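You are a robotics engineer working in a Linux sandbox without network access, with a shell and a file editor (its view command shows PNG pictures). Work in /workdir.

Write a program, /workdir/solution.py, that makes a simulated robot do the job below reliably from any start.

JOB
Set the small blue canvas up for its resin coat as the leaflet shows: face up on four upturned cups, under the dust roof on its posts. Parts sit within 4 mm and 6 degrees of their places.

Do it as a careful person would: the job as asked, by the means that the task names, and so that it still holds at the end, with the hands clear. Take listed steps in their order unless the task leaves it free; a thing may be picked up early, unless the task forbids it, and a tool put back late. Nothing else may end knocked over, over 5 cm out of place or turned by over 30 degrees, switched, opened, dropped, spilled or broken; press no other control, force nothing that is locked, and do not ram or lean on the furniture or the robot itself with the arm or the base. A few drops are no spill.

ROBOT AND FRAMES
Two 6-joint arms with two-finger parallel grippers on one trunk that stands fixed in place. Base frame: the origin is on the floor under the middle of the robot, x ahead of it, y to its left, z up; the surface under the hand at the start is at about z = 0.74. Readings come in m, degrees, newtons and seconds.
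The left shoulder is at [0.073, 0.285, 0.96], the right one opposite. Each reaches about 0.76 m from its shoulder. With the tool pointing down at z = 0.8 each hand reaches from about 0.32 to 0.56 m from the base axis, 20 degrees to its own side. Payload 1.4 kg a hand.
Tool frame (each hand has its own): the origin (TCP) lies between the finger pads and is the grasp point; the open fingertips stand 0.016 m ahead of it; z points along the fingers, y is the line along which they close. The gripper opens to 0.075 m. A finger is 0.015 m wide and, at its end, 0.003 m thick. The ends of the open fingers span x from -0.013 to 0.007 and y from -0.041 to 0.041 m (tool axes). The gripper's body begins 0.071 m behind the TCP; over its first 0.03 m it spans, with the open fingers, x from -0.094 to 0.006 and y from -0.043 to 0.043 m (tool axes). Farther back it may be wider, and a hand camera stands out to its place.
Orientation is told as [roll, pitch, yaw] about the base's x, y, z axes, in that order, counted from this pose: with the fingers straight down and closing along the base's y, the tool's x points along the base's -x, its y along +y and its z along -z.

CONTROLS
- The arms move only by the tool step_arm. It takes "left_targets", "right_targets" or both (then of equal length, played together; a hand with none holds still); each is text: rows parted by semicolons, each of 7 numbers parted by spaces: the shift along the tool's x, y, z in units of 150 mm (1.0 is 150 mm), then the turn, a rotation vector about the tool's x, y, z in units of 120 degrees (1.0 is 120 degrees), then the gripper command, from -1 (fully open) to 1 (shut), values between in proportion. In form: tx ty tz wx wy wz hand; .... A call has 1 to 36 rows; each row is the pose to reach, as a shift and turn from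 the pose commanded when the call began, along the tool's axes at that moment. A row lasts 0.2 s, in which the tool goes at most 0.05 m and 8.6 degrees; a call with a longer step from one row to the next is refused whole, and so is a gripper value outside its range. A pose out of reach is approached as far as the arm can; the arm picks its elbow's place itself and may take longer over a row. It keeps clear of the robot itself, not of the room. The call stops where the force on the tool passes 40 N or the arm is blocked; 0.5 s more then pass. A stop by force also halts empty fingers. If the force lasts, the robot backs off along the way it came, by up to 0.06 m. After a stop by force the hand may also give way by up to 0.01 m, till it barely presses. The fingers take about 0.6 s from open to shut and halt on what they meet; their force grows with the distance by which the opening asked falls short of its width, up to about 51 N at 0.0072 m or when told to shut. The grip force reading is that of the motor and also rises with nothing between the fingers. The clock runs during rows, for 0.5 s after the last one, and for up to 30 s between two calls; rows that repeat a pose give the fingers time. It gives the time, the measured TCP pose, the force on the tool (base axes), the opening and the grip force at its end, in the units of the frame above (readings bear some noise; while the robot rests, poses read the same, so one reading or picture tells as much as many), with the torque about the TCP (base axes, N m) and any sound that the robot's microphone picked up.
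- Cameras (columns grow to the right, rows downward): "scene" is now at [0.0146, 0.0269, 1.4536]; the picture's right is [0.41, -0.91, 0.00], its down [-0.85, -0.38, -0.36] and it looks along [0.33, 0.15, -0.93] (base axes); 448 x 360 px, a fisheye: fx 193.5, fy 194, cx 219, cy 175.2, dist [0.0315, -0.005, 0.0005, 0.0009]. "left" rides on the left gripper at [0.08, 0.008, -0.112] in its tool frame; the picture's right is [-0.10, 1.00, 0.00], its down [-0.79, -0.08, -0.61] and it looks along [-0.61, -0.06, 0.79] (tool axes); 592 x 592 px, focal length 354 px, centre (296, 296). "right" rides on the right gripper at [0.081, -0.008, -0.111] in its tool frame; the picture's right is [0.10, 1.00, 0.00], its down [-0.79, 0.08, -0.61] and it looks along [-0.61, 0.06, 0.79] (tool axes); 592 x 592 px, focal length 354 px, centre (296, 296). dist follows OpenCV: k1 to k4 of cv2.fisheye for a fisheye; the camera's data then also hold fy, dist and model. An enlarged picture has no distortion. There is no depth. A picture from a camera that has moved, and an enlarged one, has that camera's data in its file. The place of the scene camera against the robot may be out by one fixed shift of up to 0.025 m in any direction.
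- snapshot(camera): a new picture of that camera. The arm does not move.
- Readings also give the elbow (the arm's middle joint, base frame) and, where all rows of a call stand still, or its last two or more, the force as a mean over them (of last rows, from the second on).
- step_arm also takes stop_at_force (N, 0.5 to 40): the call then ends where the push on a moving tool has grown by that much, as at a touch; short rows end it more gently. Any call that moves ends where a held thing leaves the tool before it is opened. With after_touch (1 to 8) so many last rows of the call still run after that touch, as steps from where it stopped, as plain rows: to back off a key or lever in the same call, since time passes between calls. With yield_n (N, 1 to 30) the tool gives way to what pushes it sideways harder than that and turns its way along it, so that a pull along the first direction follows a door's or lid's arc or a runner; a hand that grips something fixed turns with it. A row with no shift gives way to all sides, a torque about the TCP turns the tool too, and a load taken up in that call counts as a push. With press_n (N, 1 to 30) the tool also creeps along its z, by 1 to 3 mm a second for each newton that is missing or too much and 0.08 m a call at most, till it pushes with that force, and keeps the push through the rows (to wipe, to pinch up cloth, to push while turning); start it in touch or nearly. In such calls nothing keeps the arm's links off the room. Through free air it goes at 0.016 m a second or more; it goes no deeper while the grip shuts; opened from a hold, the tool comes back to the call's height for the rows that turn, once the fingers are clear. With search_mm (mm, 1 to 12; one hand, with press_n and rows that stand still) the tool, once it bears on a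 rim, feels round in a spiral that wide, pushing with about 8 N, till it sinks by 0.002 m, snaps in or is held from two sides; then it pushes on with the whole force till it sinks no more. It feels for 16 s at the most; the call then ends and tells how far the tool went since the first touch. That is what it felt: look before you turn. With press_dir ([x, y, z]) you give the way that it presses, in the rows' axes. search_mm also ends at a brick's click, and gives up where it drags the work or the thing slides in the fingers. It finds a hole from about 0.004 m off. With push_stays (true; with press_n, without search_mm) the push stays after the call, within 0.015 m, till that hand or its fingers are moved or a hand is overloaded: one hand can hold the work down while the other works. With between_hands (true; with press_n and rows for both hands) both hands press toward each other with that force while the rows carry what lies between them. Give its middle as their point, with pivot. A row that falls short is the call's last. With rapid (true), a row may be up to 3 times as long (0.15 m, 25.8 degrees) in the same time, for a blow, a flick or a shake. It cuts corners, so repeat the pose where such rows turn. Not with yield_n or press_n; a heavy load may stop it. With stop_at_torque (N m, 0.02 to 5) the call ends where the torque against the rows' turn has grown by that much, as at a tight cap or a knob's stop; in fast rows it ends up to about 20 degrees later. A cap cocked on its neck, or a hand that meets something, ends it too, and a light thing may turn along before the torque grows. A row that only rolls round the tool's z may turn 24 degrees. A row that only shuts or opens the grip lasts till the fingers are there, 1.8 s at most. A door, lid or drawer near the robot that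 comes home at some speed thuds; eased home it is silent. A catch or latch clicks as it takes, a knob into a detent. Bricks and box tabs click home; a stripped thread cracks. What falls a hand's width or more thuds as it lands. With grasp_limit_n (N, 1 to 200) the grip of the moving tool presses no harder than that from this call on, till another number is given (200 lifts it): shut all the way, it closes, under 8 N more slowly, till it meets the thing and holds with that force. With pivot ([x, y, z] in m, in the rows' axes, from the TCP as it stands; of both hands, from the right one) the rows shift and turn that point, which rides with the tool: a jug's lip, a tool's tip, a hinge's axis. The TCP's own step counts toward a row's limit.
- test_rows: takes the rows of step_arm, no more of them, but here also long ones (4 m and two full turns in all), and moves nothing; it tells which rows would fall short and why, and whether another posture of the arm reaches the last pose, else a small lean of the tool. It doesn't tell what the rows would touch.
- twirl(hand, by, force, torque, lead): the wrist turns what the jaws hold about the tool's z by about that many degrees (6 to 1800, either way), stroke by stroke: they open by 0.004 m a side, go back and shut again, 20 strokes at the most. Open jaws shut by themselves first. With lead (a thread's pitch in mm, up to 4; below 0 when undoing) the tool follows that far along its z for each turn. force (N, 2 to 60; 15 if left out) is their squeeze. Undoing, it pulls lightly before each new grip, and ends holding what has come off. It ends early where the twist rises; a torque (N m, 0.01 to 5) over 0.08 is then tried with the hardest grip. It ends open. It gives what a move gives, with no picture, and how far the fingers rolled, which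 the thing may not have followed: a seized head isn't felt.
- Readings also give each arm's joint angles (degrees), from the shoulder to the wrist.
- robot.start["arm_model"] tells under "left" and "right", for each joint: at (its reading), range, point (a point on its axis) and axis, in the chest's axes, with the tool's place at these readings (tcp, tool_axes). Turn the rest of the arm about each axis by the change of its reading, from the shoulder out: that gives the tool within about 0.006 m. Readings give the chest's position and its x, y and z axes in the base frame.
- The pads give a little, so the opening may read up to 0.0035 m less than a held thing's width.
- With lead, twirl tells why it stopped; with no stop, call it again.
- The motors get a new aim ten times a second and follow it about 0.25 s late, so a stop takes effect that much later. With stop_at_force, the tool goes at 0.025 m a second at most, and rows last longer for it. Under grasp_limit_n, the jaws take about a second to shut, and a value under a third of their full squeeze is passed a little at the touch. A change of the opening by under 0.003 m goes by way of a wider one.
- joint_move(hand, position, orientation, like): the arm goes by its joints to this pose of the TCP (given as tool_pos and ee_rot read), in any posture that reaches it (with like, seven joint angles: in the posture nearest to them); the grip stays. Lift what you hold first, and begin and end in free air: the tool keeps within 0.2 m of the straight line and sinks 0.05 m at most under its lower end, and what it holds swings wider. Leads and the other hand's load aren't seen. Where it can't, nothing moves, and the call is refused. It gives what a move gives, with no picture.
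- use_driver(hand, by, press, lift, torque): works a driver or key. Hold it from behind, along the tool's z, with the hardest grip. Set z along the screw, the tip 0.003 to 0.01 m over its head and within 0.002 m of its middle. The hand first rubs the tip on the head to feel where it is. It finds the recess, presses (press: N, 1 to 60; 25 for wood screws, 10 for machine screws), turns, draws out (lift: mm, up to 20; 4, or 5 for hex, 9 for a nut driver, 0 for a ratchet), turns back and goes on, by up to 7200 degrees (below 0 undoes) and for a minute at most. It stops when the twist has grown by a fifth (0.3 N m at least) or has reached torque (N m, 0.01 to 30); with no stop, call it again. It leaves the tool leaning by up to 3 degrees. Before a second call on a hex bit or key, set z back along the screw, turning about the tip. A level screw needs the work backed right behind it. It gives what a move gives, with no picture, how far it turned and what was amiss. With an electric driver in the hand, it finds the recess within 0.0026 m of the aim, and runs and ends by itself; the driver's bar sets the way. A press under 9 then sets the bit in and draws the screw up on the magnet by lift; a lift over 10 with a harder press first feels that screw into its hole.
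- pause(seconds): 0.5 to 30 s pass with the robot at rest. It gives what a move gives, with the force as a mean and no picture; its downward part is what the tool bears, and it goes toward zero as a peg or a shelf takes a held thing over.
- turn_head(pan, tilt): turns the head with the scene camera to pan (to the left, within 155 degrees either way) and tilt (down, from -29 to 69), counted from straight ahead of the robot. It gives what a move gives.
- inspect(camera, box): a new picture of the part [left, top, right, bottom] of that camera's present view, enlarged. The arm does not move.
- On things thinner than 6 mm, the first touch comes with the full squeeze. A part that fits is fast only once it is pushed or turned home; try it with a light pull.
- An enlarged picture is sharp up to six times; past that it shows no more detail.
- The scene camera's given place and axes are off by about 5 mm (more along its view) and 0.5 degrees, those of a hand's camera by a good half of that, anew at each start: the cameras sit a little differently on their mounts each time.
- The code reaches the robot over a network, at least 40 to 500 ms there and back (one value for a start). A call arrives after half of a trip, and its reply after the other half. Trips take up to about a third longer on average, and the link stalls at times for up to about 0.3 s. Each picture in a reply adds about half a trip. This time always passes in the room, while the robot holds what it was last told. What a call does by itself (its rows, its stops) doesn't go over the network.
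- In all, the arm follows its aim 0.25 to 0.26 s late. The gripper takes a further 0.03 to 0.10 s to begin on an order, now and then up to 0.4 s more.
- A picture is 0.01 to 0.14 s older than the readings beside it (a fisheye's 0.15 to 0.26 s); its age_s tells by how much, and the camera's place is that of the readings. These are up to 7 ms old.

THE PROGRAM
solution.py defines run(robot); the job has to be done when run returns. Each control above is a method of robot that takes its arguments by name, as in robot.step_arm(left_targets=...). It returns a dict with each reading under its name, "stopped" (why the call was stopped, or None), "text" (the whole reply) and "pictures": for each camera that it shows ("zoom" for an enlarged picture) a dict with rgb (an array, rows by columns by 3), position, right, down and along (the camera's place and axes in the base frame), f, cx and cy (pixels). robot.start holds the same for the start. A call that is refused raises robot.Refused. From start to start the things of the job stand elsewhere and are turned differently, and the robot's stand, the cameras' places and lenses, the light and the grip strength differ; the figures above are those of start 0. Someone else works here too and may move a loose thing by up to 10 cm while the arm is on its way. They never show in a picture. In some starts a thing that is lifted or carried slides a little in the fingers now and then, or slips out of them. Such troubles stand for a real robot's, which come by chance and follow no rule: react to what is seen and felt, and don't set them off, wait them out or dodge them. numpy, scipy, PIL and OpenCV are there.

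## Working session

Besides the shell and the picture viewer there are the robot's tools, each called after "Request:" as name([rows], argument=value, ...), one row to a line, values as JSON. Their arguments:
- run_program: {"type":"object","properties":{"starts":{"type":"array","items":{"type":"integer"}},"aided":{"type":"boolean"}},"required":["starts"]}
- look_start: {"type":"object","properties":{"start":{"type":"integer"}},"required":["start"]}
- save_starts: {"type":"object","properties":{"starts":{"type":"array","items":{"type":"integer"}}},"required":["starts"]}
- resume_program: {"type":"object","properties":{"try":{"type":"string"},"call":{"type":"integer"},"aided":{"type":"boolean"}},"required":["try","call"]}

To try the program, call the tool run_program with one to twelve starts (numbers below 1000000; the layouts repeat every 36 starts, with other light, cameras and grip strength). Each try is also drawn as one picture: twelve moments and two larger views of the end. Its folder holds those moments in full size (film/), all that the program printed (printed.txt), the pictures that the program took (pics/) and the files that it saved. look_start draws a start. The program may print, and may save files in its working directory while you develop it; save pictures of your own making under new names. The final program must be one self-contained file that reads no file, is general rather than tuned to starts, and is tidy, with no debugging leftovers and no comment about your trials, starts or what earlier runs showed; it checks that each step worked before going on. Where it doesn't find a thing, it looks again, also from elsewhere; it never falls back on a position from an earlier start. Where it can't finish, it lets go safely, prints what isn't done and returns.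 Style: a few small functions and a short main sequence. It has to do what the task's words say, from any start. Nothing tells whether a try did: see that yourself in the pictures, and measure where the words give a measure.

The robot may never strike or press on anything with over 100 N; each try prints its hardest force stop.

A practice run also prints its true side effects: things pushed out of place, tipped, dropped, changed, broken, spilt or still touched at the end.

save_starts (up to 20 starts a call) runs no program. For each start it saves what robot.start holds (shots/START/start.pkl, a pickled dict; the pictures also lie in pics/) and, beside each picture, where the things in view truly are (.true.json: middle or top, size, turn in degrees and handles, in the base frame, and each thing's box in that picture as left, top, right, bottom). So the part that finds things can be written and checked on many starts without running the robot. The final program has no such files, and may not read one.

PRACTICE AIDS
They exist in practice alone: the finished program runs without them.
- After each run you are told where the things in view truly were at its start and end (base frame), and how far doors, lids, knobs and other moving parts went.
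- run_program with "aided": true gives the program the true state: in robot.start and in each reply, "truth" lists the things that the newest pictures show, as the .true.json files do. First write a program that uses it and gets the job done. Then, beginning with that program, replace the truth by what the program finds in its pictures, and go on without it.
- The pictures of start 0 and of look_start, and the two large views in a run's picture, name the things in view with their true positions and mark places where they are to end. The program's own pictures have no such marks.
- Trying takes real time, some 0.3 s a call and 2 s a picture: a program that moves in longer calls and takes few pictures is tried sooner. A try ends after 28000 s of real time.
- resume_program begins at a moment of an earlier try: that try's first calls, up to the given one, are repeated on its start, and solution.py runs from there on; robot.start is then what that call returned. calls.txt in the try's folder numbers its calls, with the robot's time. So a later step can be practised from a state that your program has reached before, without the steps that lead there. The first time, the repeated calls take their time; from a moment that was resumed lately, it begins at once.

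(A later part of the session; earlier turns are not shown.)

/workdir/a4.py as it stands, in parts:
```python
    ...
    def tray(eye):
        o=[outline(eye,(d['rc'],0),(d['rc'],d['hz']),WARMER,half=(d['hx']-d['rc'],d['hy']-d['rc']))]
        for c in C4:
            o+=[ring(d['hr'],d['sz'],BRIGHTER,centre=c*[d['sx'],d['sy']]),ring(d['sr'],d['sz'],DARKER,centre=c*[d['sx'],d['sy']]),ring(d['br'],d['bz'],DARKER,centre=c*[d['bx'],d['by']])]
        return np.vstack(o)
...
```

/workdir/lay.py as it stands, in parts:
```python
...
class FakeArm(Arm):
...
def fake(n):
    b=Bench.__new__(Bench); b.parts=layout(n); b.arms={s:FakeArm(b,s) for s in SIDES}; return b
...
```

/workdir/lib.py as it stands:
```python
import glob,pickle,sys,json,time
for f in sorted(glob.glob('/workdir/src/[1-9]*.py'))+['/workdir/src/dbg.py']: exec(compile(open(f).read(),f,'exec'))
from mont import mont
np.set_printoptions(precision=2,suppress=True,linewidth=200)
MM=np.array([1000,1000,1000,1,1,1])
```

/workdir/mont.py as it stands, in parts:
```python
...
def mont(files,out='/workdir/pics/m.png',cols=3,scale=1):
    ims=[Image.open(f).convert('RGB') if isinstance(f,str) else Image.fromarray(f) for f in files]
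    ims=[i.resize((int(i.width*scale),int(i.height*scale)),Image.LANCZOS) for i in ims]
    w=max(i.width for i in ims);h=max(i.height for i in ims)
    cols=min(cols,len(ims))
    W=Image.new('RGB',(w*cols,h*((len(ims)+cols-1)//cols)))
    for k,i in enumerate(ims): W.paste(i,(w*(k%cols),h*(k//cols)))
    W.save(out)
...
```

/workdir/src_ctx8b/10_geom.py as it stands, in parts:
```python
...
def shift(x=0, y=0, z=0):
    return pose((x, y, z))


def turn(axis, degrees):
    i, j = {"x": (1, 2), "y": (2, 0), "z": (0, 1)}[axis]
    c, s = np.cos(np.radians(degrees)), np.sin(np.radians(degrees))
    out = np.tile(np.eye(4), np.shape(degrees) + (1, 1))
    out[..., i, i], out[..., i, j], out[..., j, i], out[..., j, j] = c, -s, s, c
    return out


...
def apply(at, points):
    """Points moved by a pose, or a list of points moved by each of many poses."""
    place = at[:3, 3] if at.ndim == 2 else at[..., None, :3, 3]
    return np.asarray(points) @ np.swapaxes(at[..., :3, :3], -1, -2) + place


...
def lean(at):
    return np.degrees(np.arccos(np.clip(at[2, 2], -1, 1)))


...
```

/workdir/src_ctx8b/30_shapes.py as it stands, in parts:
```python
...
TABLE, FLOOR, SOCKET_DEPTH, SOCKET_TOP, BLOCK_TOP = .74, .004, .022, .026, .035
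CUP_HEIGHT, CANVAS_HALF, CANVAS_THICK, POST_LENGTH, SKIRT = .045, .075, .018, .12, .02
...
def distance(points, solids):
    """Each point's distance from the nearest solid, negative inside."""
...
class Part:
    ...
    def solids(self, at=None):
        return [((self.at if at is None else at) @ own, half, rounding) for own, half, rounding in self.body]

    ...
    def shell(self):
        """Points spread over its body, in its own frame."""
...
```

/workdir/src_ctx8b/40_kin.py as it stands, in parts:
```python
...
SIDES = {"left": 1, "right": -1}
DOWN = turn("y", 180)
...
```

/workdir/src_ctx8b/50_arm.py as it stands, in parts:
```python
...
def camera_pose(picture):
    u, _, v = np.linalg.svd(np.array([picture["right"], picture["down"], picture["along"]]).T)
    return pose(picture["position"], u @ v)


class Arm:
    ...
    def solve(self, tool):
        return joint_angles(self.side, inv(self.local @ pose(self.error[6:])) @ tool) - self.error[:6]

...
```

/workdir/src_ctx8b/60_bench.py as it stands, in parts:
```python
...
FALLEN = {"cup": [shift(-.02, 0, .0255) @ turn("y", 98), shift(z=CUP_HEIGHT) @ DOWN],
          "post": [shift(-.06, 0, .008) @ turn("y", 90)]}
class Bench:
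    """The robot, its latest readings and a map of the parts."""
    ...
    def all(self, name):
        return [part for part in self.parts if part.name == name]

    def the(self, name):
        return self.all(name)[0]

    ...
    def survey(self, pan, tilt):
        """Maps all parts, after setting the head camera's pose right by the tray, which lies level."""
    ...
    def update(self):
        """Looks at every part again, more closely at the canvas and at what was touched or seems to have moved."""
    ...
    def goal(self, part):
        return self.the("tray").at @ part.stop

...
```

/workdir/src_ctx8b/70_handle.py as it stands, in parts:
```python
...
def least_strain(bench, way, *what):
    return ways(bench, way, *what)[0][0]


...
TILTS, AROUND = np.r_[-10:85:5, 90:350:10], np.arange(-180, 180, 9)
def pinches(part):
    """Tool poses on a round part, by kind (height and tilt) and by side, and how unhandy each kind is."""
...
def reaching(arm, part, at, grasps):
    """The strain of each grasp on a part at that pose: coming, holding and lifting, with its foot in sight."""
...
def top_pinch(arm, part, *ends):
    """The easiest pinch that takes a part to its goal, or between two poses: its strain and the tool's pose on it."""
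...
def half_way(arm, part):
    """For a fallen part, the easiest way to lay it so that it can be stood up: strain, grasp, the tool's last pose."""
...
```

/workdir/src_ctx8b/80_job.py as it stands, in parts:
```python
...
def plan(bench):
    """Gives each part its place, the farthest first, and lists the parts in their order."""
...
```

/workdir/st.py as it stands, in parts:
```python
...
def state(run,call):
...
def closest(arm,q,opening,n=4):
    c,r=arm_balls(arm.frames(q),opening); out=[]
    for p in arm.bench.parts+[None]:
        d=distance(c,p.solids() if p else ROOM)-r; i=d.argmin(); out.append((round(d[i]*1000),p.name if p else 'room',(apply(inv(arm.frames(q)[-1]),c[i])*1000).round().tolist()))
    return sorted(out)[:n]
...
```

```bash
cd /workdir && sed -n 36,55p runs/044_start112/calls.txt; ls runs | grep -E "start(4|40|76|112)$"; cat st.py src/dbg.py
```

```text
36 76.7 s step_arm
37 76.8 s snapshot
38 79.8 s step_arm
39 80.0 s snapshot
40 85.0 s step_arm
41 85.2 s inspect
42 90.2 s step_arm
43 90.4 s snapshot
44 94.0 s step_arm
45 94.2 s snapshot
46 98.6 s step_arm
47 102.7 s step_arm
48 105.7 s step_arm
49 107.7 s step_arm
50 110.0 s pause
51 111.7 s step_arm
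52 114.8 s step_arm
53 115.7 s joint_move
54 120.2 s step_arm
55 120.4 s inspect
028_start4
031_start40
036_start4
037_start40
038_start40
041_start40
044_start112
from lay import *
def state(run,call):
    with open(f'/workdir/runs/{run}/states.pkl','rb') as f:
        while True:
            n,st=pickle.load(f)
            if n==call+1: break
    b=Bench.__new__(Bench); b.head=st['head']; b.parts=[]; b.arms={}
    for d in st['parts']: b.parts.append(Part(d['name'])); vars(b.parts[-1]).update(d)
    for s,d in st['arms'].items():
        a=b.arms[s]=FakeArm(b,s); vars(a).update(d); a.held=None if d['held'] is None else b.parts[d['held']]
    return b
def closest(arm,q,opening,n=4):
    c,r=arm_balls(arm.frames(q),opening); out=[]
    for p in arm.bench.parts+[None]:
        d=distance(c,p.solids() if p else ROOM)-r; i=d.argmin(); out.append((round(d[i]*1000),p.name if p else 'room',(apply(inv(arm.frames(q)[-1]),c[i])*1000).round().tolist()))
    return sorted(out)[:n]
log=lambda *a:None
def campose(c): 
    u,_,vt=np.linalg.svd(np.array([c['right'],c['down'],c['along']]).T)
    return pose(c['position'],u@vt)
def draw(view,shape,at,img=None,col=(255,0,0)):
    img=view.rgb.copy() if img is None else img
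    e=shape((inv(at)@view.at)[:3,3]); px=view.pixels(apply(at,e[:,:3]))
    ok=sample(view.free,px[None])[0]>0
    for p in px[ok]: cv2.circle(img,(int(p[0]*16),int(p[1]*16)),14,col,-1,cv2.LINE_AA,4)
    return img
def fitdims(data,mk,D,keys,spread=(.012,.012,.012,3,3,3),reaches=(14,12,10,8,6,5,4,4,3,3,3)):
    data=[list(d) for d in data]; D=dict(D); S=np.diag(spread); n=len(keys)
    for reach in reaches:
        A=[];b=[];W=[]
        for j,(v,at) in enumerate(data):
            eye=(inv(at)@v.at)[:3,3]; e=mk(D)(eye)
            seen=sample(v.free,v.pixels(apply(at,e[:,:3]))[None])[0]>0
            st,rates,col=crossings(v,e,at,reach); off,w=nearest_edges(st,col,reach)
            J=np.zeros((len(off),n+6*len(data))); J[:,n+6*j:n+6*j+6]=rates@S
            for i,k in enumerate(keys):
                for eps in (1e-9,-1e-9):
                    e2=mk({**D,k:D[k]+eps})(eye)
                    if len(e2)==len(e): break
                J[:,i]=np.sum((e2-e)[seen,:3]/eps*rates[:,:3],1)*.002
            A.append(J);b.append(off);W.append(w)
        A=np.vstack(A);b=np.concatenate(b);W=np.concatenate(W);x=np.zeros(A.shape[1])
        for _ in range(5):
            t=W/(1+((b-A@x)/(reach/3))**2)**2
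            H=A.T*t@A+np.eye(len(x)); x=np.linalg.solve(H,A.T@(t*b))
        for i,k in enumerate(keys): D[k]+=x[i]*.002
        for j,d in enumerate(data): d[1]=d[1]@from_vector(S@x[n+6*j:n+6*j+6])
    sd=np.sqrt(np.diag(inv(H)))
    print({k:(round(float(D[k])*1000,2),round(float(sd[i])*2,2)) for i,k in enumerate(keys)},np.mean(abs(b-A@x)<1.5))
    return D,data
def loadfits(run):
    out={}
    with open(f'/workdir/runs/{run}/fits.pkl','rb') as f:
        while True:
            try: d=pickle.load(f)
            except EOFError: break
            out[d['n']]=d
    return out
def mkviews(d):
    vs=[]
    for png,at,f,c in d['views']:
        im=cv2.imdecode(png,cv2.IMREAD_UNCHANGED)
        v=View(dict(rgb=np.ascontiguousarray(im[...,:3]),f=f,cx=c[0]+.5,cy=c[1]+.5),at); v.free=np.ascontiguousarray(im[...,3]); vs.append(v)
    return vs
```

```bash
cd /workdir && cat lay.py; cat > f1.py <<'E'
from st import *
b=state('041_start40',42)
for p in b.parts: print(p.name,p.at[:3,3],p.place is not None and p.place[:3,3])
cup=max(b.all('cup'),key=lambda p:p.at[0,3])
arm=b.arms['right']
for xy in [cup.at[:2,3].copy(),(.712,-.239)]:
    cup.at=shift(*xy,TABLE)
    g,un=pinches(cup)
    here=reaching(arm,cup,cup.at,g); there=reaching(arm,cup,b.goal(cup),g)
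    print(xy); print(TILTS[TILTS<70]); print(here.min(1)); print(there.min(1)); print(un)
E
python3 f1.py
```

```text
from lib import *
def truth(n):
    out=[]
    for f in glob.glob(f'/workdir/shots/{n}/pics/*.true.json'):
        d=json.load(open(f)); d=d if isinstance(d,list) else d.get('things',d.get('truth'))
        out+=d
    for run in sorted(glob.glob('/workdir/runs/*_start*')):
        if int(run.split('start')[1])%36==n and glob.glob(run+'/truth0.pkl'): out+=pickle.load(open(run+'/truth0.pkl','rb')); break
    u=[]
    for t in out:
        if not any(x['name']==t['name'] and norm(np.subtract(x['centre'],t['centre']))<.01 for x in u): u.append(t)
    return u
def layout(n):
    P=[]
    for t in truth(n):
        nm=t['name'].split()[-1]
        if t['name'] in('drip tray','riser cup','small blue canvas','dust roof','roof post','coating leaflet'):
            z=TABLE+{'canvas':BLOCK_TOP,'post':FLOOR}.get(nm,0)
            P.append(Part(nm,shift(*t['centre'][:2],z)@turn('z',t['yaw'] if nm not in('cup','post') else 0)))
    g=lambda nm:[p for p in P if p.name==nm]
    if g('canvas'): P.append(Part('block',g('canvas')[0].at@shift(z=-BLOCK_TOP)))
    if len(g('post'))==4: P.append(Part('holder',shift(*np.mean([p.at[:2,3] for p in g('post')],0),TABLE)@turn('z',90)))
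    return P
class FakeArm(Arm):
    def __init__(s,b,side):
        s.bench,s.side=b,side; s.error=np.zeros(9); s.local=pose(); s.held=None; s.rest=s.aim=np.array([75.*SIDES[side],-2,100,74,0,0])
        k=-SIDES[side]; s.mount=campose(dict(position=[.08,-.008*k,-.112],right=[.1*k,1,0],down=[-.79,.08*k,-.61],along=[-.61,.06*k,.79])); s.calibrated=True
    def joints(s): return s.aim
    def width(s): return .04
def fake(n):
    b=Bench.__new__(Bench); b.parts=layout(n); b.arms={s:FakeArm(b,s) for s in SIDES}; return b
if __name__=='__main__':
    for n in range(24):
        b=fake(n); f=lambda p:f"({p.at[0,3]*100:.0f},{p.at[1,3]*100:.0f}"+(f"|{yaw(p.at):.0f})" if p.period else ")")
        print(n,*[nm[:4]+''.join(f(p) for p in b.all(nm)) for nm in('tray','canvas','holder','roof','leaflet','cup')])
tray [0.41 0.04 0.74] False
canvas [ 0.43 -0.2   0.78] [0.   0.   0.05]
roof [0.38 0.32 0.74] [0.  0.  0.1]
holder [ 0.41 -0.32  0.74] False
block [ 0.43 -0.2   0.74] False
post [ 0.34 -0.32  0.74] [ 0.1  -0.09  0.  ]
post [ 0.39 -0.32  0.74] [0.1  0.09 0.  ]
post [ 0.43 -0.32  0.74] [-0.1  -0.09  0.  ]
post [ 0.47 -0.32  0.74] [-0.1   0.09  0.  ]
cup [ 0.27 -0.34  0.74] [-0.05  0.05  0.  ]
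cup [ 0.65 -0.34  0.74] [ 0.05 -0.05  0.  ]
cup [ 0.28 -0.27  0.74] [-0.05 -0.05  0.  ]
cup [ 0.24 -0.17  0.74] [0.05 0.05 0.  ]
leaflet [0.64 0.07 0.74] False
[ 0.65 -0.34]
[-10  -5   0   5  10  15  20  25  30  35  40  45  50  55  60  65]
[1000.   1000.   1000.   1000.   1000.   1000.   1000.      4.71    1.74    0.56    0.11    0.14    0.16    8.14   41.55  100.61]
[  14.     25.05 1000.   1000.   1000.     24.7     2.64    0.87    0.16    0.02    0.04    0.06    3.43   19.54   46.92   83.16]
[0.77 0.69 0.66 0.69 0.77 0.91 1.1  1.35 1.66 2.02 2.44 2.91 3.44 4.02 4.66 4.66]
(0.712, -0.239)
[-10  -5   0   5  10  15  20  25  30  35  40  45  50  55  60  65]
[1000.   1000.   1000.   1000.   1000.   1000.   1000.   1000.   1000.   1000.      3.41    1.35    1.04    8.43   41.55  100.6 ]
[  14.     25.05 1000.   1000.   1000.     24.7     2.64    0.87    0.16    0.02    0.04    0.06    3.43   19.54   46.92   83.16]
[0.77 0.69 0.66 0.69 0.77 0.91 1.1  1.35 1.66 2.02 2.44 2.91 3.44 4.02 4.66 4.66]
```

```bash
cd /workdir && ls runs/044_start112/pics | grep png | tr '\n' ' '; cat runs/044_start112/pics/$(ls runs/044_start112/pics | grep zoom.json | head -1); head -30 runs/044_start112/calls.txt | tr '\n' ';'
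```

```text
000_left.png 000_right.png 000_scene.png 003_scene.png 009_zoom.png 010_zoom.png 011_zoom.png 013_zoom.png 014_zoom.png 016_zoom.png 017_zoom.png 018_zoom.png 019_zoom.png 021_zoom.png 022_zoom.png 024_zoom.png 025_zoom.png 026_zoom.png 029_left.png 031_left.png 034_left.png 037_left.png 040_zoom.png 043_right.png 045_right.png 048_right.png 050_right.png 053_zoom.png 056_right.png 058_right.png 072_zoom.png 073_zoom.png 074_zoom.png 075_zoom.png 076_zoom.png 077_zoom.png 078_zoom.png 079_zoom.png 080_zoom.png 081_zoom.png 082_zoom.png 083_zoom.png 084_zoom.png 085_zoom.png 086_zoom.png 088_zoom.png 089_zoom.png 090_zoom.png 091_zoom.png 092_zoom.png 093_zoom.png 094_zoom.png 095_zoom.png 096_zoom.png 097_zoom.png 098_zoom.png 099_zoom.png 100_zoom.png 101_zoom.png 102_zoom.png 103_zoom.png 105_zoom.png 106_zoom.png 107_zoom.png 108_zoom.png 109_zoom.png 110_zoom.png 111_zoom.png 112_zoom.png 113_zoom.png 114_zoom.png 115_zoom.png 116_zoom.png 117_zoom.png 118_zoom.png 119_zoom.png 120_zoom.png 121_zoom.png 123_zoom.png 124_zoom.png 125_zoom.png 126_zoom.png 127_zoom.png 128_zoom.png 129_zoom.png 130_zoom.png 131_zoom.png 132_zoom.png 133_zoom.png 134_zoom.png 135_zoom.png 136_zoom.png 137_zoom.png 139_zoom.png 140_zoom.png 141_zoom.png 142_zoom.png 143_zoom.png 144_zoom.png 145_zoom.png 146_zoom.png 147_zoom.png 148_zoom.png 149_zoom.png 150_zoom.png 151_zoom.png 152_zoom.png 153_zoom.png 154_zoom.png 155_zoom.png 157_zoom.png 158_zoom.png 159_zoom.png 160_zoom.png 161_zoom.png 162_zoom.png 163_zoom.png 164_zoom.png 165_zoom.png 166_zoom.png 167_zoom.png 168_zoom.png 169_zoom.png 170_zoom.png 171_zoom.png 172_zoom.png 173_zoom.png 175_zoom.png 176_zoom.png 177_zoom.png 178_zoom.png 179_zoom.png 180_zoom.png 181_zoom.png 182_zoom.png 183_zoom.png 184_zoom.png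 185_zoom.png 186_zoom.png 187_zoom.png 188_zoom.png 189_zoom.png 190_zoom.png 191_zoom.png 192_zoom.png 193_zoom.png 194_zoom.png 196_zoom.png {"position": [0.0367, -0.0146, 1.4677], "right": [-0.1738, -0.9848, 0.0], "down": [-0.8356, 0.1475, -0.5291], "along": [0.5211, -0.0919, -0.8485], "f": 482.0, "cx": -93.3, "cy": 249.8, "age_s": 0.229}1 1.4 s turn_head;2 3.1 s pause;3 3.3 s snapshot;4 4.3 s joint_move;5 8.5 s step_arm;6 9.4 s joint_move;7 12.9 s step_arm;8 13.1 s inspect;9 13.4 s inspect;10 13.8 s inspect;11 14.1 s inspect;12 19.8 s inspect;13 20.3 s inspect;14 23.4 s inspect;15 23.8 s inspect;16 28.9 s inspect;17 33.4 s inspect;18 34.3 s inspect;19 34.6 s inspect;20 35.0 s inspect;21 35.3 s inspect;22 42.3 s step_arm;23 42.5 s snapshot;24 45.4 s step_arm;25 45.6 s snapshot;26 50.8 s step_arm;27 51.0 s snapshot;28 57.4 s step_arm;29 57.6 s snapshot;30 64.3 s step_arm;
```

```bash
cd /workdir && cat > f2.py <<'E'
from st import *
run='runs/044_start112/pics/'
def pic(f):
    d=json.load(open(f)); d['rgb']=cv2.imread(f[:-4]+'png')[...,::-1].copy(); return d
Z=sorted(glob.glob(run+'*_zoom.json'))
b=Bench.__new__(Bench); b.parts=[]; b.arms={s:FakeArm(b,s) for s in SIDES}
b.fisheye=pic(run+'003_scene.json'); b.head=camera_pose(b.fisheye)
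b.face=lambda *a:None
it=iter(Z)
def enl(*a):
    f=next(it); print(f[-13:-10],end=' '); return pic(f)
b.enlarge=enl
b.survey(0,0); order=plan(b)
for p in b.parts: print(p.name,p.at[:3,3],p.lost)
it=iter([z for z in Z if int(z[-13:-10])>=72])
cup=order[0]; cup.touched=True; b.the('tray').touched=True
r0=Bench.settle_on
def so(s,part,fits,e):
    print(part.name,[(f.at[:3,3].round(3).tolist(),round(lean(f.at)),round(float(f.share),2),int(f.count)) for f in fits]); return r0(s,part,fits,e)
Bench.settle_on=so
cup.at=shift(.69,-.26,.74)
b.update()
print(cup.at)
mont([cv2.imread(run+f'{n:03d}_zoom.png')[...,::-1] for n in (75,78,79,80,81,82)],3)
E
cat mont.py; python3 f2.py
```

```text
import sys
from PIL import Image
def mont(files,out='/workdir/pics/m.png',cols=3,scale=1):
    ims=[Image.open(f).convert('RGB') if isinstance(f,str) else Image.fromarray(f) for f in files]
    ims=[i.resize((int(i.width*scale),int(i.height*scale)),Image.LANCZOS) for i in ims]
    w=max(i.width for i in ims);h=max(i.height for i in ims)
    cols=min(cols,len(ims))
    W=Image.new('RGB',(w*cols,h*((len(ims)+cols-1)//cols)))
    for k,i in enumerate(ims): W.paste(i,(w*(k%cols),h*(k//cols)))
    W.save(out)
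if __name__=='__main__':
    mont(sys.argv[3:],cols=int(sys.argv[1]),scale=float(sys.argv[2]))
009 010 011 013 014 016 017 018 019 021 022 024 025 026 tray [0.42 0.05 0.74] False
canvas [ 0.44 -0.19  0.78] False
roof [0.38 0.33 0.74] False
holder [ 0.42 -0.31  0.74] False
block [ 0.44 -0.19  0.74] False
post [ 0.36 -0.31  0.74] False
post [ 0.4  -0.31  0.74] False
post [ 0.44 -0.31  0.74] False
post [ 0.49 -0.31  0.74] False
cup [ 0.28 -0.33  0.74] False
cup [ 0.67 -0.33  0.74] False
cup [ 0.29 -0.26  0.74] False
cup [ 0.25 -0.16  0.74] False
leaflet [0.65 0.09 0.74] False
072 073 074 075 076 077 tray [([0.417, 0.054, 0.74], 0, 0.91, 490)]
078 079 canvas [([0.44, -0.188, 0.775], 0, 1.29, 232)]
080 post [([0.357, -0.313, 0.744], 0, 0.77, 86)]
081 post [([0.401, -0.311, 0.744], 1, 0.8, 90)]
082 post [([0.445, -0.31, 0.744], 0, 0.78, 87)]
083 post [([0.489, -0.309, 0.744], 3, 0.77, 86)]
084 085 cup [([0.699, -0.223, 0.74], 0, 0.08, 5)]
086 088 089 090 091 092 cup [([0.699, -0.223, 0.74], 0, 0.08, 5), ([0.72, -0.236, 0.74], 0, 0.4, 24), ([0.706, -0.21, 0.74], 0, 0.3, 18), ([0.711, -0.216, 0.765], 98, 1.0, 60), ([0.718, -0.231, 0.785], 169, 0.63, 38), ([0.718, -0.231, 0.785], 169, 0.63, 38)]
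[[-0.09  0.73  0.68  0.71]
 [ 0.1   0.68 -0.72 -0.22]
 [-0.99  0.   -0.13  0.77]
 [ 0.    0.    0.    1.  ]]Traceback (most recent call last):
    format = EXTENSION[ext]
             ~~~~~~~~~^^^^^
KeyError: ''

The above exception was the direct cause of the following exception:

Traceback (most recent call last):
  File "/workdir/f2.py", line 24, in <module>
    mont([cv2.imread(run+f'{n:03d}_zoom.png')[...,::-1] for n in (75,78,79,80,81,82)],3)
    ~~~~^^^^^^^^^^^^^^^^^^^^^^^^^^^^^^^^^^^^^^^^^^^^^^^^^^^^^^^^^^^^^^^^^^^^^^^^^^^^^^^^
  File "/workdir/mont.py", line 10, in mont
    W.save(out)
    ~~~~~~^^^^^
ValueError: unknown file extension: 
```

```bash
cd /workdir/runs/044_start112/pics && python3 /workdir/mont.py 3 1 056_right.png 058_right.png 075_zoom.png 088_zoom.png 090_zoom.png 091_zoom.png
```

```text
(no output)
```

View /workdir/pics/m.png

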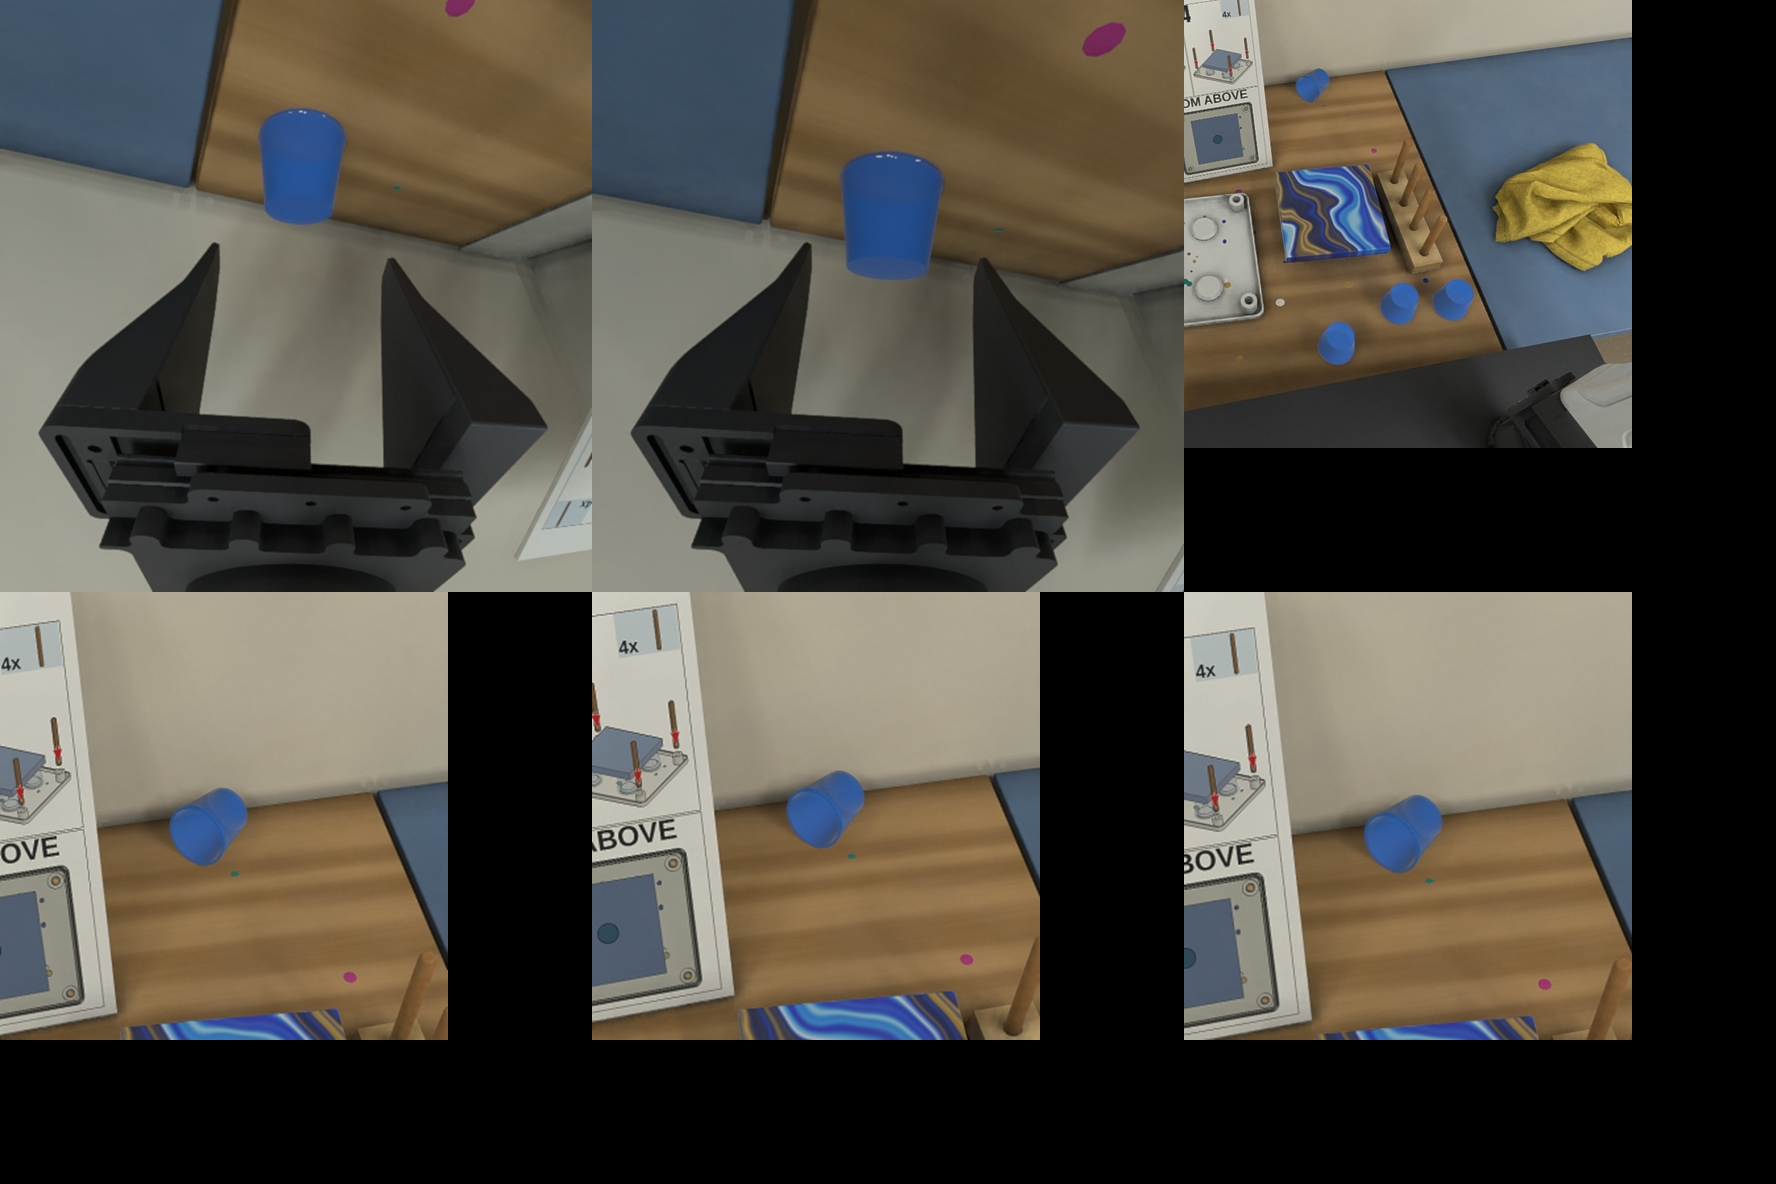

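```bash
cd /workdir && cat > f1.py <<'E'
from st import *
b=state('041_start40',42)
cup=max(b.all('cup'),key=lambda p:p.at[0,3])
arm=b.arms['right']
cup.at=shift(.714,-.236,TABLE)@turn('z',-47)@FALLEN['cup'][0]
g,un=pinches(cup)
here=reaching(arm,cup,cup.at,g)
for i in np.argsort(here.ravel())[:8]:
    k,a=np.unravel_index(i,here.shape); q=arm.solve(cup.at@g[k,a]); print(TILTS[k],AROUND[a],here[k,a],q,closest(arm,q,.07,2))
print(half_way(arm,cup)[0])
# coverage
for x in (.3,.4,.5,.6,.65,.7):
    row=[]
    for h in range(0,360,30):
        cup.at=shift(x,-.47 if x<.58 else -.24,TABLE)@turn('z',h)@FALLEN['cup'][0]
        row.append((round(min(99,top_pinch(arm,cup)[0])),round(min(99,half_way(arm,cup)[0])),round(min(99,reaching(arm,cup,cup.at,g).min()))))
    print(x,row)
E
time python3 f1.py
```

```text
120 36 29.200942157904073 [  1.2   71.56  51.07  14.37   4.49 -60.42] [(-8, 'room', [2.0, -32.0, 10.0]), (2, 'cup', [2.0, -32.0, 10.0])]
240 -153 31.11981701044177 [  9.9   71.05  53.9   19.26  -4.3  116.79] [(-2, 'room', [-3.0, 32.0, 10.0]), (2, 'cup', [-15.0, -34.0, -3.0])]
240 -144 34.09538203745534 [  8.99  67.01  66.36   3.66  -0.53 113.61] [(-6, 'room', [-3.0, 32.0, 10.0]), (2, 'cup', [-15.0, 34.0, -3.0])]
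110 45 37.50561946320943 [ -2.71  73.75  51.04  10.23  19.71 -61.66] [(-10, 'room', [2.0, -32.0, 10.0]), (2, 'cup', [2.0, 32.0, 10.0])]
120 45 37.7065138133978 [ -0.07  67.95  64.37  -2.22   8.89 -64.53] [(-11, 'room', [2.0, -32.0, 10.0]), (2, 'cup', [2.0, -32.0, 10.0])]
110 36 38.148896864564364 [ -1.35  82.54  27.39  32.41  14.68 -57.72] [(-7, 'room', [2.0, -32.0, 10.0]), (2, 'cup', [2.0, -32.0, 10.0])]
250 -144 38.71083847794612 [  5.97  67.58  61.18  12.49  10.45 116.19] [(-6, 'room', [-3.0, 32.0, 10.0]), (2, 'cup', [-3.0, -32.0, 10.0])]
130 45 38.763198889656266 [  2.91  65.22  72.36 -11.54  -2.52 -66.56] [(-11, 'room', [2.0, -32.0, 10.0]), (-3, 'leaflet', [87.0, -0.0, -121.0])]
88.85178020223714
0.3 [(66, 13, 0), (33, 13, 0), (99, 14, 0), (84, 14, 0), (57, 14, 0), (99, 14, 0), (53, 14, 0), (34, 14, 0), (33, 13, 0), (40, 13, 0), (97, 13, 0), (99, 13, 0)]
0.4 [(99, 14, 0), (78, 14, 0), (99, 14, 0), (99, 14, 0), (86, 14, 0), (58, 14, 0), (42, 14, 0), (34, 14, 0), (34, 14, 1), (62, 14, 0), (99, 14, 0), (99, 14, 0)]
0.5 [(99, 14, 0), (99, 14, 0), (61, 14, 1), (76, 15, 1), (99, 14, 1), (42, 14, 0), (42, 14, 0), (43, 14, 0), (34, 14, 1), (97, 15, 1), (99, 14, 0), (99, 14, 0)]
0.6 [(99, 99, 1), (99, 99, 16), (99, 45, 1), (99, 21, 3), (55, 17, 4), (99, 16, 1), (99, 16, 1), (99, 21, 7), (44, 16, 1), (48, 17, 3), (99, 21, 3), (99, 32, 2)]
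0.65 [(99, 99, 7), (99, 99, 8), (99, 99, 4), (99, 64, 10), (81, 23, 7), (99, 21, 3), (99, 21, 2), (74, 23, 7), (43, 20, 2), (56, 25, 9), (99, 44, 11), (99, 99, 3)]
0.7 [(99, 99, 3), (99, 99, 4), (99, 99, 14), (99, 99, 20), (99, 39, 24), (70, 22, 6), (95, 20, 2), (43, 20, 2), (48, 22, 7), (68, 30, 18), (99, 50, 19), (99, 99, 8)]
real	0m29.021s
user	0m46.338s
sys	0m1.660s
```

```bash
cd /workdir && for r in runs/03[1-9]_* runs/04*; do f=$r/log.txt; [ -f $f ] || continue; awk -v r=$r '/\] ==/{p=$4} /STOPPED/&&/left the tool/{print r,p,$1,$2}' $f; done; ls -d runs/03[1-9]_* runs/04* | wc -l; grep -c SLID runs/04[0-3]*/log.txt | grep -v ":0"
```

```text
runs/031_start40 cup [101 251s]
runs/031_start40 cup [206 506s]
runs/038_start44 roof [331 689s]
runs/041_start59 cup [82 169s]
77
runs/040_start47/log.txt:2
runs/040_start51/log.txt:1
runs/040_start53/log.txt:1
runs/040_start54/log.txt:1
runs/040_start77/log.txt:1
runs/040_start80/log.txt:2
runs/041_start38/log.txt:2
runs/041_start40/log.txt:3
runs/041_start47/log.txt:3
runs/041_start57/log.txt:2
runs/041_start58/log.txt:3
runs/041_start59/log.txt:4
runs/042_start38/log.txt:1
runs/042_start75/log.txt:6
runs/042_start81/log.txt:5
runs/042_start94/log.txt:4
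runs/043_start113/log.txt:2
runs/043_start114/log.txt:5
runs/043_start116/log.txt:1
runs/043_start118/log.txt:2
runs/043_start79/log.txt:9
```

```bash
cd /workdir && grep -E "==|STOPPED|take/" runs/031_start40/log.txt | head -24 | cut -c1-210; echo; grep -E "==|STOPPED|take/" runs/041_start59/log.txt | head -9 | cut -c1-210; echo; for r in 028_start4 036_start4 037_start40 038_start40 041_start40; do grep -E "take/|step/|hover/" runs/$r/log.txt | head -3 | cut -c1-200; done
```

```text
[23 14s] == cup [ 654.6 -342.2  740. ] yaw -0.0 lean 0.0 -> [459.3  89.8 744. ] yaw 86.7 lean 0.0
[39 96s]  take/grip r n8 [ 646.7 -342.8  776.8] lag [-0.5  0.2 -0.4] q [-5 55 77  6  9 10] w 43.3 g 13.5 F [-1.0, 0.2, 0.5]
[52 123s] == cup [ 118.2 -524.5  966.6] yaw -82.7 lean 34.3 -> [459.3  89.8 744. ] yaw 38.7 lean 0.0
[64 152s] == cup [ 117.9 -525.   966.9] yaw -82.6 lean 34.2 -> [459.3  89.8 744. ] yaw 38.7 lean 0.0
[76 181s] == cup [ 118.  -524.5  966.6] yaw -82.6 lean 34.2 -> [459.3  89.8 744. ] yaw 38.7 lean 0.0
[88 210s] == cup [ 118.9 -524.2  966.5] yaw -82.7 lean 34.1 -> [459.3  89.8 744. ] yaw 38.7 lean 0.0
[100 239s] == cup [ 117.6 -525.   966.8] yaw -82.6 lean 34.1 -> [459.3  89.8 744. ] yaw 38.7 lean 0.0
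[101 251s] STOPPED step_arm stopped in row 27 (right hand): the held thing left the tool; the commanded pose is now the measured one
[118 266s] == cup [407.4   8.1 765.4] yaw 144.1 lean 97.8 -> [459.4  89.8 744. ] yaw 38.7 lean 0.0
[124 303s]  take/grip r n8 [377.9  28.4 770.6] lag [ 0.1 -0.1  1.8] q [ 66  61  78  43 -41  76] w 43.2 g 14.3 F [-1.5, -2.9, 0.9]
[144 340s] == cup [ 236.7 -165.9  740. ] yaw -0.0 lean 0.0 -> [356.4  93.8 744. ] yaw 87.5 lean 0.0
[172 402s] == cup [ 310.8 -199.8  740. ] yaw -0.0 lean 0.0 -> [356.1  93.7 744. ] yaw 45.5 lean 0.0
[178 437s]  take/grip r n8 [ 305.8 -200.6  779.5] lag [-0.  -0.3 -0.4] q [ 24  13 141  10  -3 -16] w 42.3 g 11.2 F [-0.9, 0.3, 0.0]
[198 472s] == cup [ 275.3 -267.5  740. ] yaw -0.0 lean 0.0 -> [451.7 -10.5 744. ] yaw 87.5 lean 0.0
[204 499s]  take/grip r n8 [ 270.6 -270.9  779.2] lag [-1.4  0.3 -0.8] q [  9   3 153  10  12  39] w 42.3 g 10.8 F [-0.1, 0.1, -0.2]
[206 506s] STOPPED step_arm stopped in row 11 (right hand): the held thing left the tool; the commanded pose is now the measured one
[223 520s] == cup [ 353.  -199.7  765.1] yaw 175.6 lean 98.8 -> [451.7 -10.6 744. ] yaw -14.5 lean 0.0
[231 520s] == cup [ 352.6 -199.8  765.1] yaw 175.5 lean 98.8 -> [451.7 -10.6 744. ] yaw -14.5 lean 0.0
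[239 520s] == cup [ 352.9 -199.7  765.1] yaw 175.5 lean 98.8 -> [451.8 -10.6 744. ] yaw -14.5 lean 0.0
[247 520s] == cup [ 352.6 -199.8  765.1] yaw 175.5 lean 98.8 -> [451.7 -10.5 744. ] yaw -14.5 lean 0.0
[255 520s] == cup [ 352.5 -199.8  765.1] yaw 175.5 lean 98.8 -> [451.7 -10.6 744. ] yaw -14.5 lean 0.0
[263 520s] == cup [ 352.5 -199.8  765.1] yaw 175.5 lean 98.8 -> [451.7 -10.5 744. ] yaw -14.5 lean 0.0
[271 520s] == cup [ 352.9 -199.7  765.1] yaw 175.6 lean 98.8 -> [451.7 -10.5 744. ] yaw -14.5 lean 0.0

[40 89s] == cup [ 422.5 -193.7  740. ] yaw -0.0 lean 0.0 -> [527.   53.3 744. ] yaw 85.3 lean 0.0
[46 106s]  take/grip r n8 [ 414.9 -194.6  776.5] lag [-0.3  0.3 -0.7] q [ 15  24 138 -21  -3  -2] w 42.4 g 12.8 F [-0.7, -0.1, -0.5]
[70 136s] == cup [ 384.3 -338.8  740. ] yaw -0.0 lean 0.0 -> [519.1 -46.3 744. ] yaw 85.3 lean 0.0
[76 156s]  take/grip r n8 [ 377.8 -337.7  778.1] lag [-0.5  0.1 -0.8] q [-10  21 133   2   0   3] w 43.7 g 5.7 F [-1.5, 1.5, 0.1]
[82 169s] STOPPED step_arm stopped in row 9 (right hand): the held thing left the tool; the commanded pose is now the measured one
[84 174s] == cup [515.8 -46.4 785.7] yaw 37.7 lean 0.9 -> [519.1 -46.3 744. ] yaw 37.3 lean 0.0
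[104 199s] == cup [ 312.8 -105.9  740. ] yaw -0.0 lean 0.0 -> [428.   61.3 744. ] yaw 85.3 lean 0.0
[110 220s]  take/grip l n8 [ 312.4 -106.4  789.1] lag [ 2.8 -5.   9.7] q [-57  50  77  33  -1   5] w 39.8 g 12.2 F [-0.7, 0.6, 0.0]
[130 249s] == cup [ 337.8 -255.   740. ] yaw -0.0 lean 0.0 -> [419.8 -38.3 744. ] yaw 85.3 lean 0.0

[39 91s]  take/grip r n8 [ 643.2 -354.9  776.1] lag [ 0.4  0.2 -1.1] q [-6 56 77  5  9 10] w 43.4 g 13.5 F [2.1, -0.6, 0.5]
[40 94s]  step/glide r n11 [ 641.4 -355.2  798.6] lag [-1.4 -0.2 -3.6] q [-5 53 76  9  9 10] w 43.4 g 13.8 F [-2.8, 0.1, 0.0]
[47 111s]  step/glide r n16 [448.3  70.1 783. ] lag [1.8 1.9 5.2] q [46 48 88  1  1  1] w 43.3 g 5.2 F [-1.9, -2.0, 0.0]
[49 132s]  take/grip l n8 [ 336.5 -330.   818.7] lag [ 0.  -0.2 -1. ] q [-62  66  62  -8  -9  -8] w 10.8 g 52.6 F [0.0, -0.1, -0.4]
[50 136s]  step/glide l n18 [ 333.8 -328.6  855.2] lag [-2.7  1.1 -9.4] q [-63  61  61  -2  -9  -8] w 10.8 g 53.0 F [5.2, -8.4, -2.3]
[51 142s]  hover/travel l n21 [485.4 128.5 879.9] lag [ 0.8 -2.3  7.2] q [-21  20 133 -34   5  -2] w 10.8 g 52.7 F [-0.7, -0.1, 2.1]
[71 166s]  take/grip r n8 [ 658.2 -244.2  776.7] lag [-0.   0.2 -0.5] q [ 4 59 70 10 11 12] w 44.7 g 8.5 F [-1.9, -0.5, 0.0]
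[72 169s]  step/glide r n11 [ 654.4 -246.2  796.7] lag [-3.9 -1.8 -5.5] q [ 4 56 69 13 10 12] w 44.7 g 8.7 F [-1.5, -0.7, -0.9]
[73 176s]  hover/travel r n20 [457.2  81.6 818.7] lag [ 4.  -2.3  8. ] q [45 44 87  5  2  0] w 43.4 g 10.0 F [0.7, -0.5, 0.9]
[49 122s]  take/grip r n8 [ 646.6 -344.3  775.5] lag [-1.   0.2 -1.7] q [-7 57 74  9 18 21] w 43.6 g 11.0 F [-2.2, -0.3, -0.1]
[50 125s]  step/glide r n11 [ 645.3 -345.2  797.1] lag [-2.2 -0.7 -5.1] q [-7 54 73 13 17 21] w 43.6 g 11.5 F [-1.3, -0.6, -0.3]
[51 131s]  hover/travel r n24 [454.6  84.4 817.8] lag [ 1.8 -0.1  8.5] q [45 44 87  6  3  1] w 43.5 g 10.6 F [-1.5, -2.7, 2.0]
[46 113s]  take/grip r n8 [ 647.4 -343.5  777.3] lag [ 0.1 -0.   0.1] q [-6 56 76  6 11 12] w 42.4 g 11.7 F [-0.6, -0.1, -0.3]
[47 116s]  step/glide r n11 [ 644.6 -345.   797.3] lag [-2.8 -1.5 -4.9] q [-6 53 76 10 11 12] w 42.4 g 12.6 F [-7.3, 1.0, 0.0]
[48 123s]  hover/travel r n26 [458.1  88.7 828.6] lag [ 4.4  3.7 11. ] q [46 43 87  5  0 -2] w 42.4 g 12.2 F [-1.1, -1.3, 1.4]
```

```bash
cd /workdir && cat > f3.py <<'E'
from st import *
rng=np.random.default_rng(1); out=[]
name=sys.argv[1]
for n in range(24):
    b=fake(n)
    if len(b.all('cup'))<4 or not b.all('holder') or not b.all('leaflet') or not b.all('canvas'): continue
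    order=plan(b); tray=b.the('tray')
    for part in order:
        if part.name==name:
            for _ in range(50):
                t=rng.random(); xy=part.home[:2,3]*(1-t)+b.goal(part)[:2,3]*t+rng.normal(0,.05,2)
                intray=distance([*xy,.744],tray.solids())<0
                at=shift(*xy,TABLE+.005*intray)@turn('z',rng.uniform(0,360))@FALLEN[name][0]
                pts=apply(at,part.shell())
                oth=[s for p in b.parts if p not in(part,tray) for s in p.solids()]+tray.solids()[int(intray):]
                if xy[0]>.23 and distance(pts,oth).min()>0 and (not intray or (abs(apply(inv(tray.at),pts)[:,:2]).max(0)<[.122,.102]).all()): break
            part.at=at
            g,_=pinches(part)
            a,h=least_strain(b,top_pinch,part),least_strain(b,half_way,part)
            if name=='post':
                part.at=part.at@shift(z=POST_LENGTH)@DOWN; a=min(a,least_strain(b,top_pinch,part)); h=least_strain(b,half_way,part)
            r=min(reaching(arm,part,at,g).min() for arm in b.arms.values())
            out.append((a,h,r))
            if a>=30 and h>=30: print(n,xy,intray,round(a),round(h),round(r),flush=True)
        part.at=b.goal(part)
o=np.array(out); print(len(o),'direct',np.mean(o[:,0]<30),'ok',np.mean(o[:,:2].min(1)<30),'try',np.mean((o[:,0]<30)|(o[:,1]<60)),'graspable',np.mean(o[:,2]<15),np.mean(o[:,2]<30))
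E
(python3 f3.py cup > r1.txt &  python3 f3.py post > r2.txt; wait); cat r1.txt r2.txt
```

```text
4 [0.47 0.06] True 60 31 8
6 [ 0.71 -0.31] False 60 60 21
48 direct 0.125 ok 0.9583333333333334 try 0.9791666666666666 graspable 0.9375 1.0
0 [0.39 0.04] True 49 49 44
0 [ 0.54 -0.27] False 60 41 18
4 [0.29 0.07] False 40 34 27
7 [ 0.59 -0.35] False 46 34 21
15 [ 0.59 -0.15] False 39 40 16
48 direct 0.625 ok 0.8958333333333334 try 1.0 graspable 0.6666666666666666 0.9791666666666666
```

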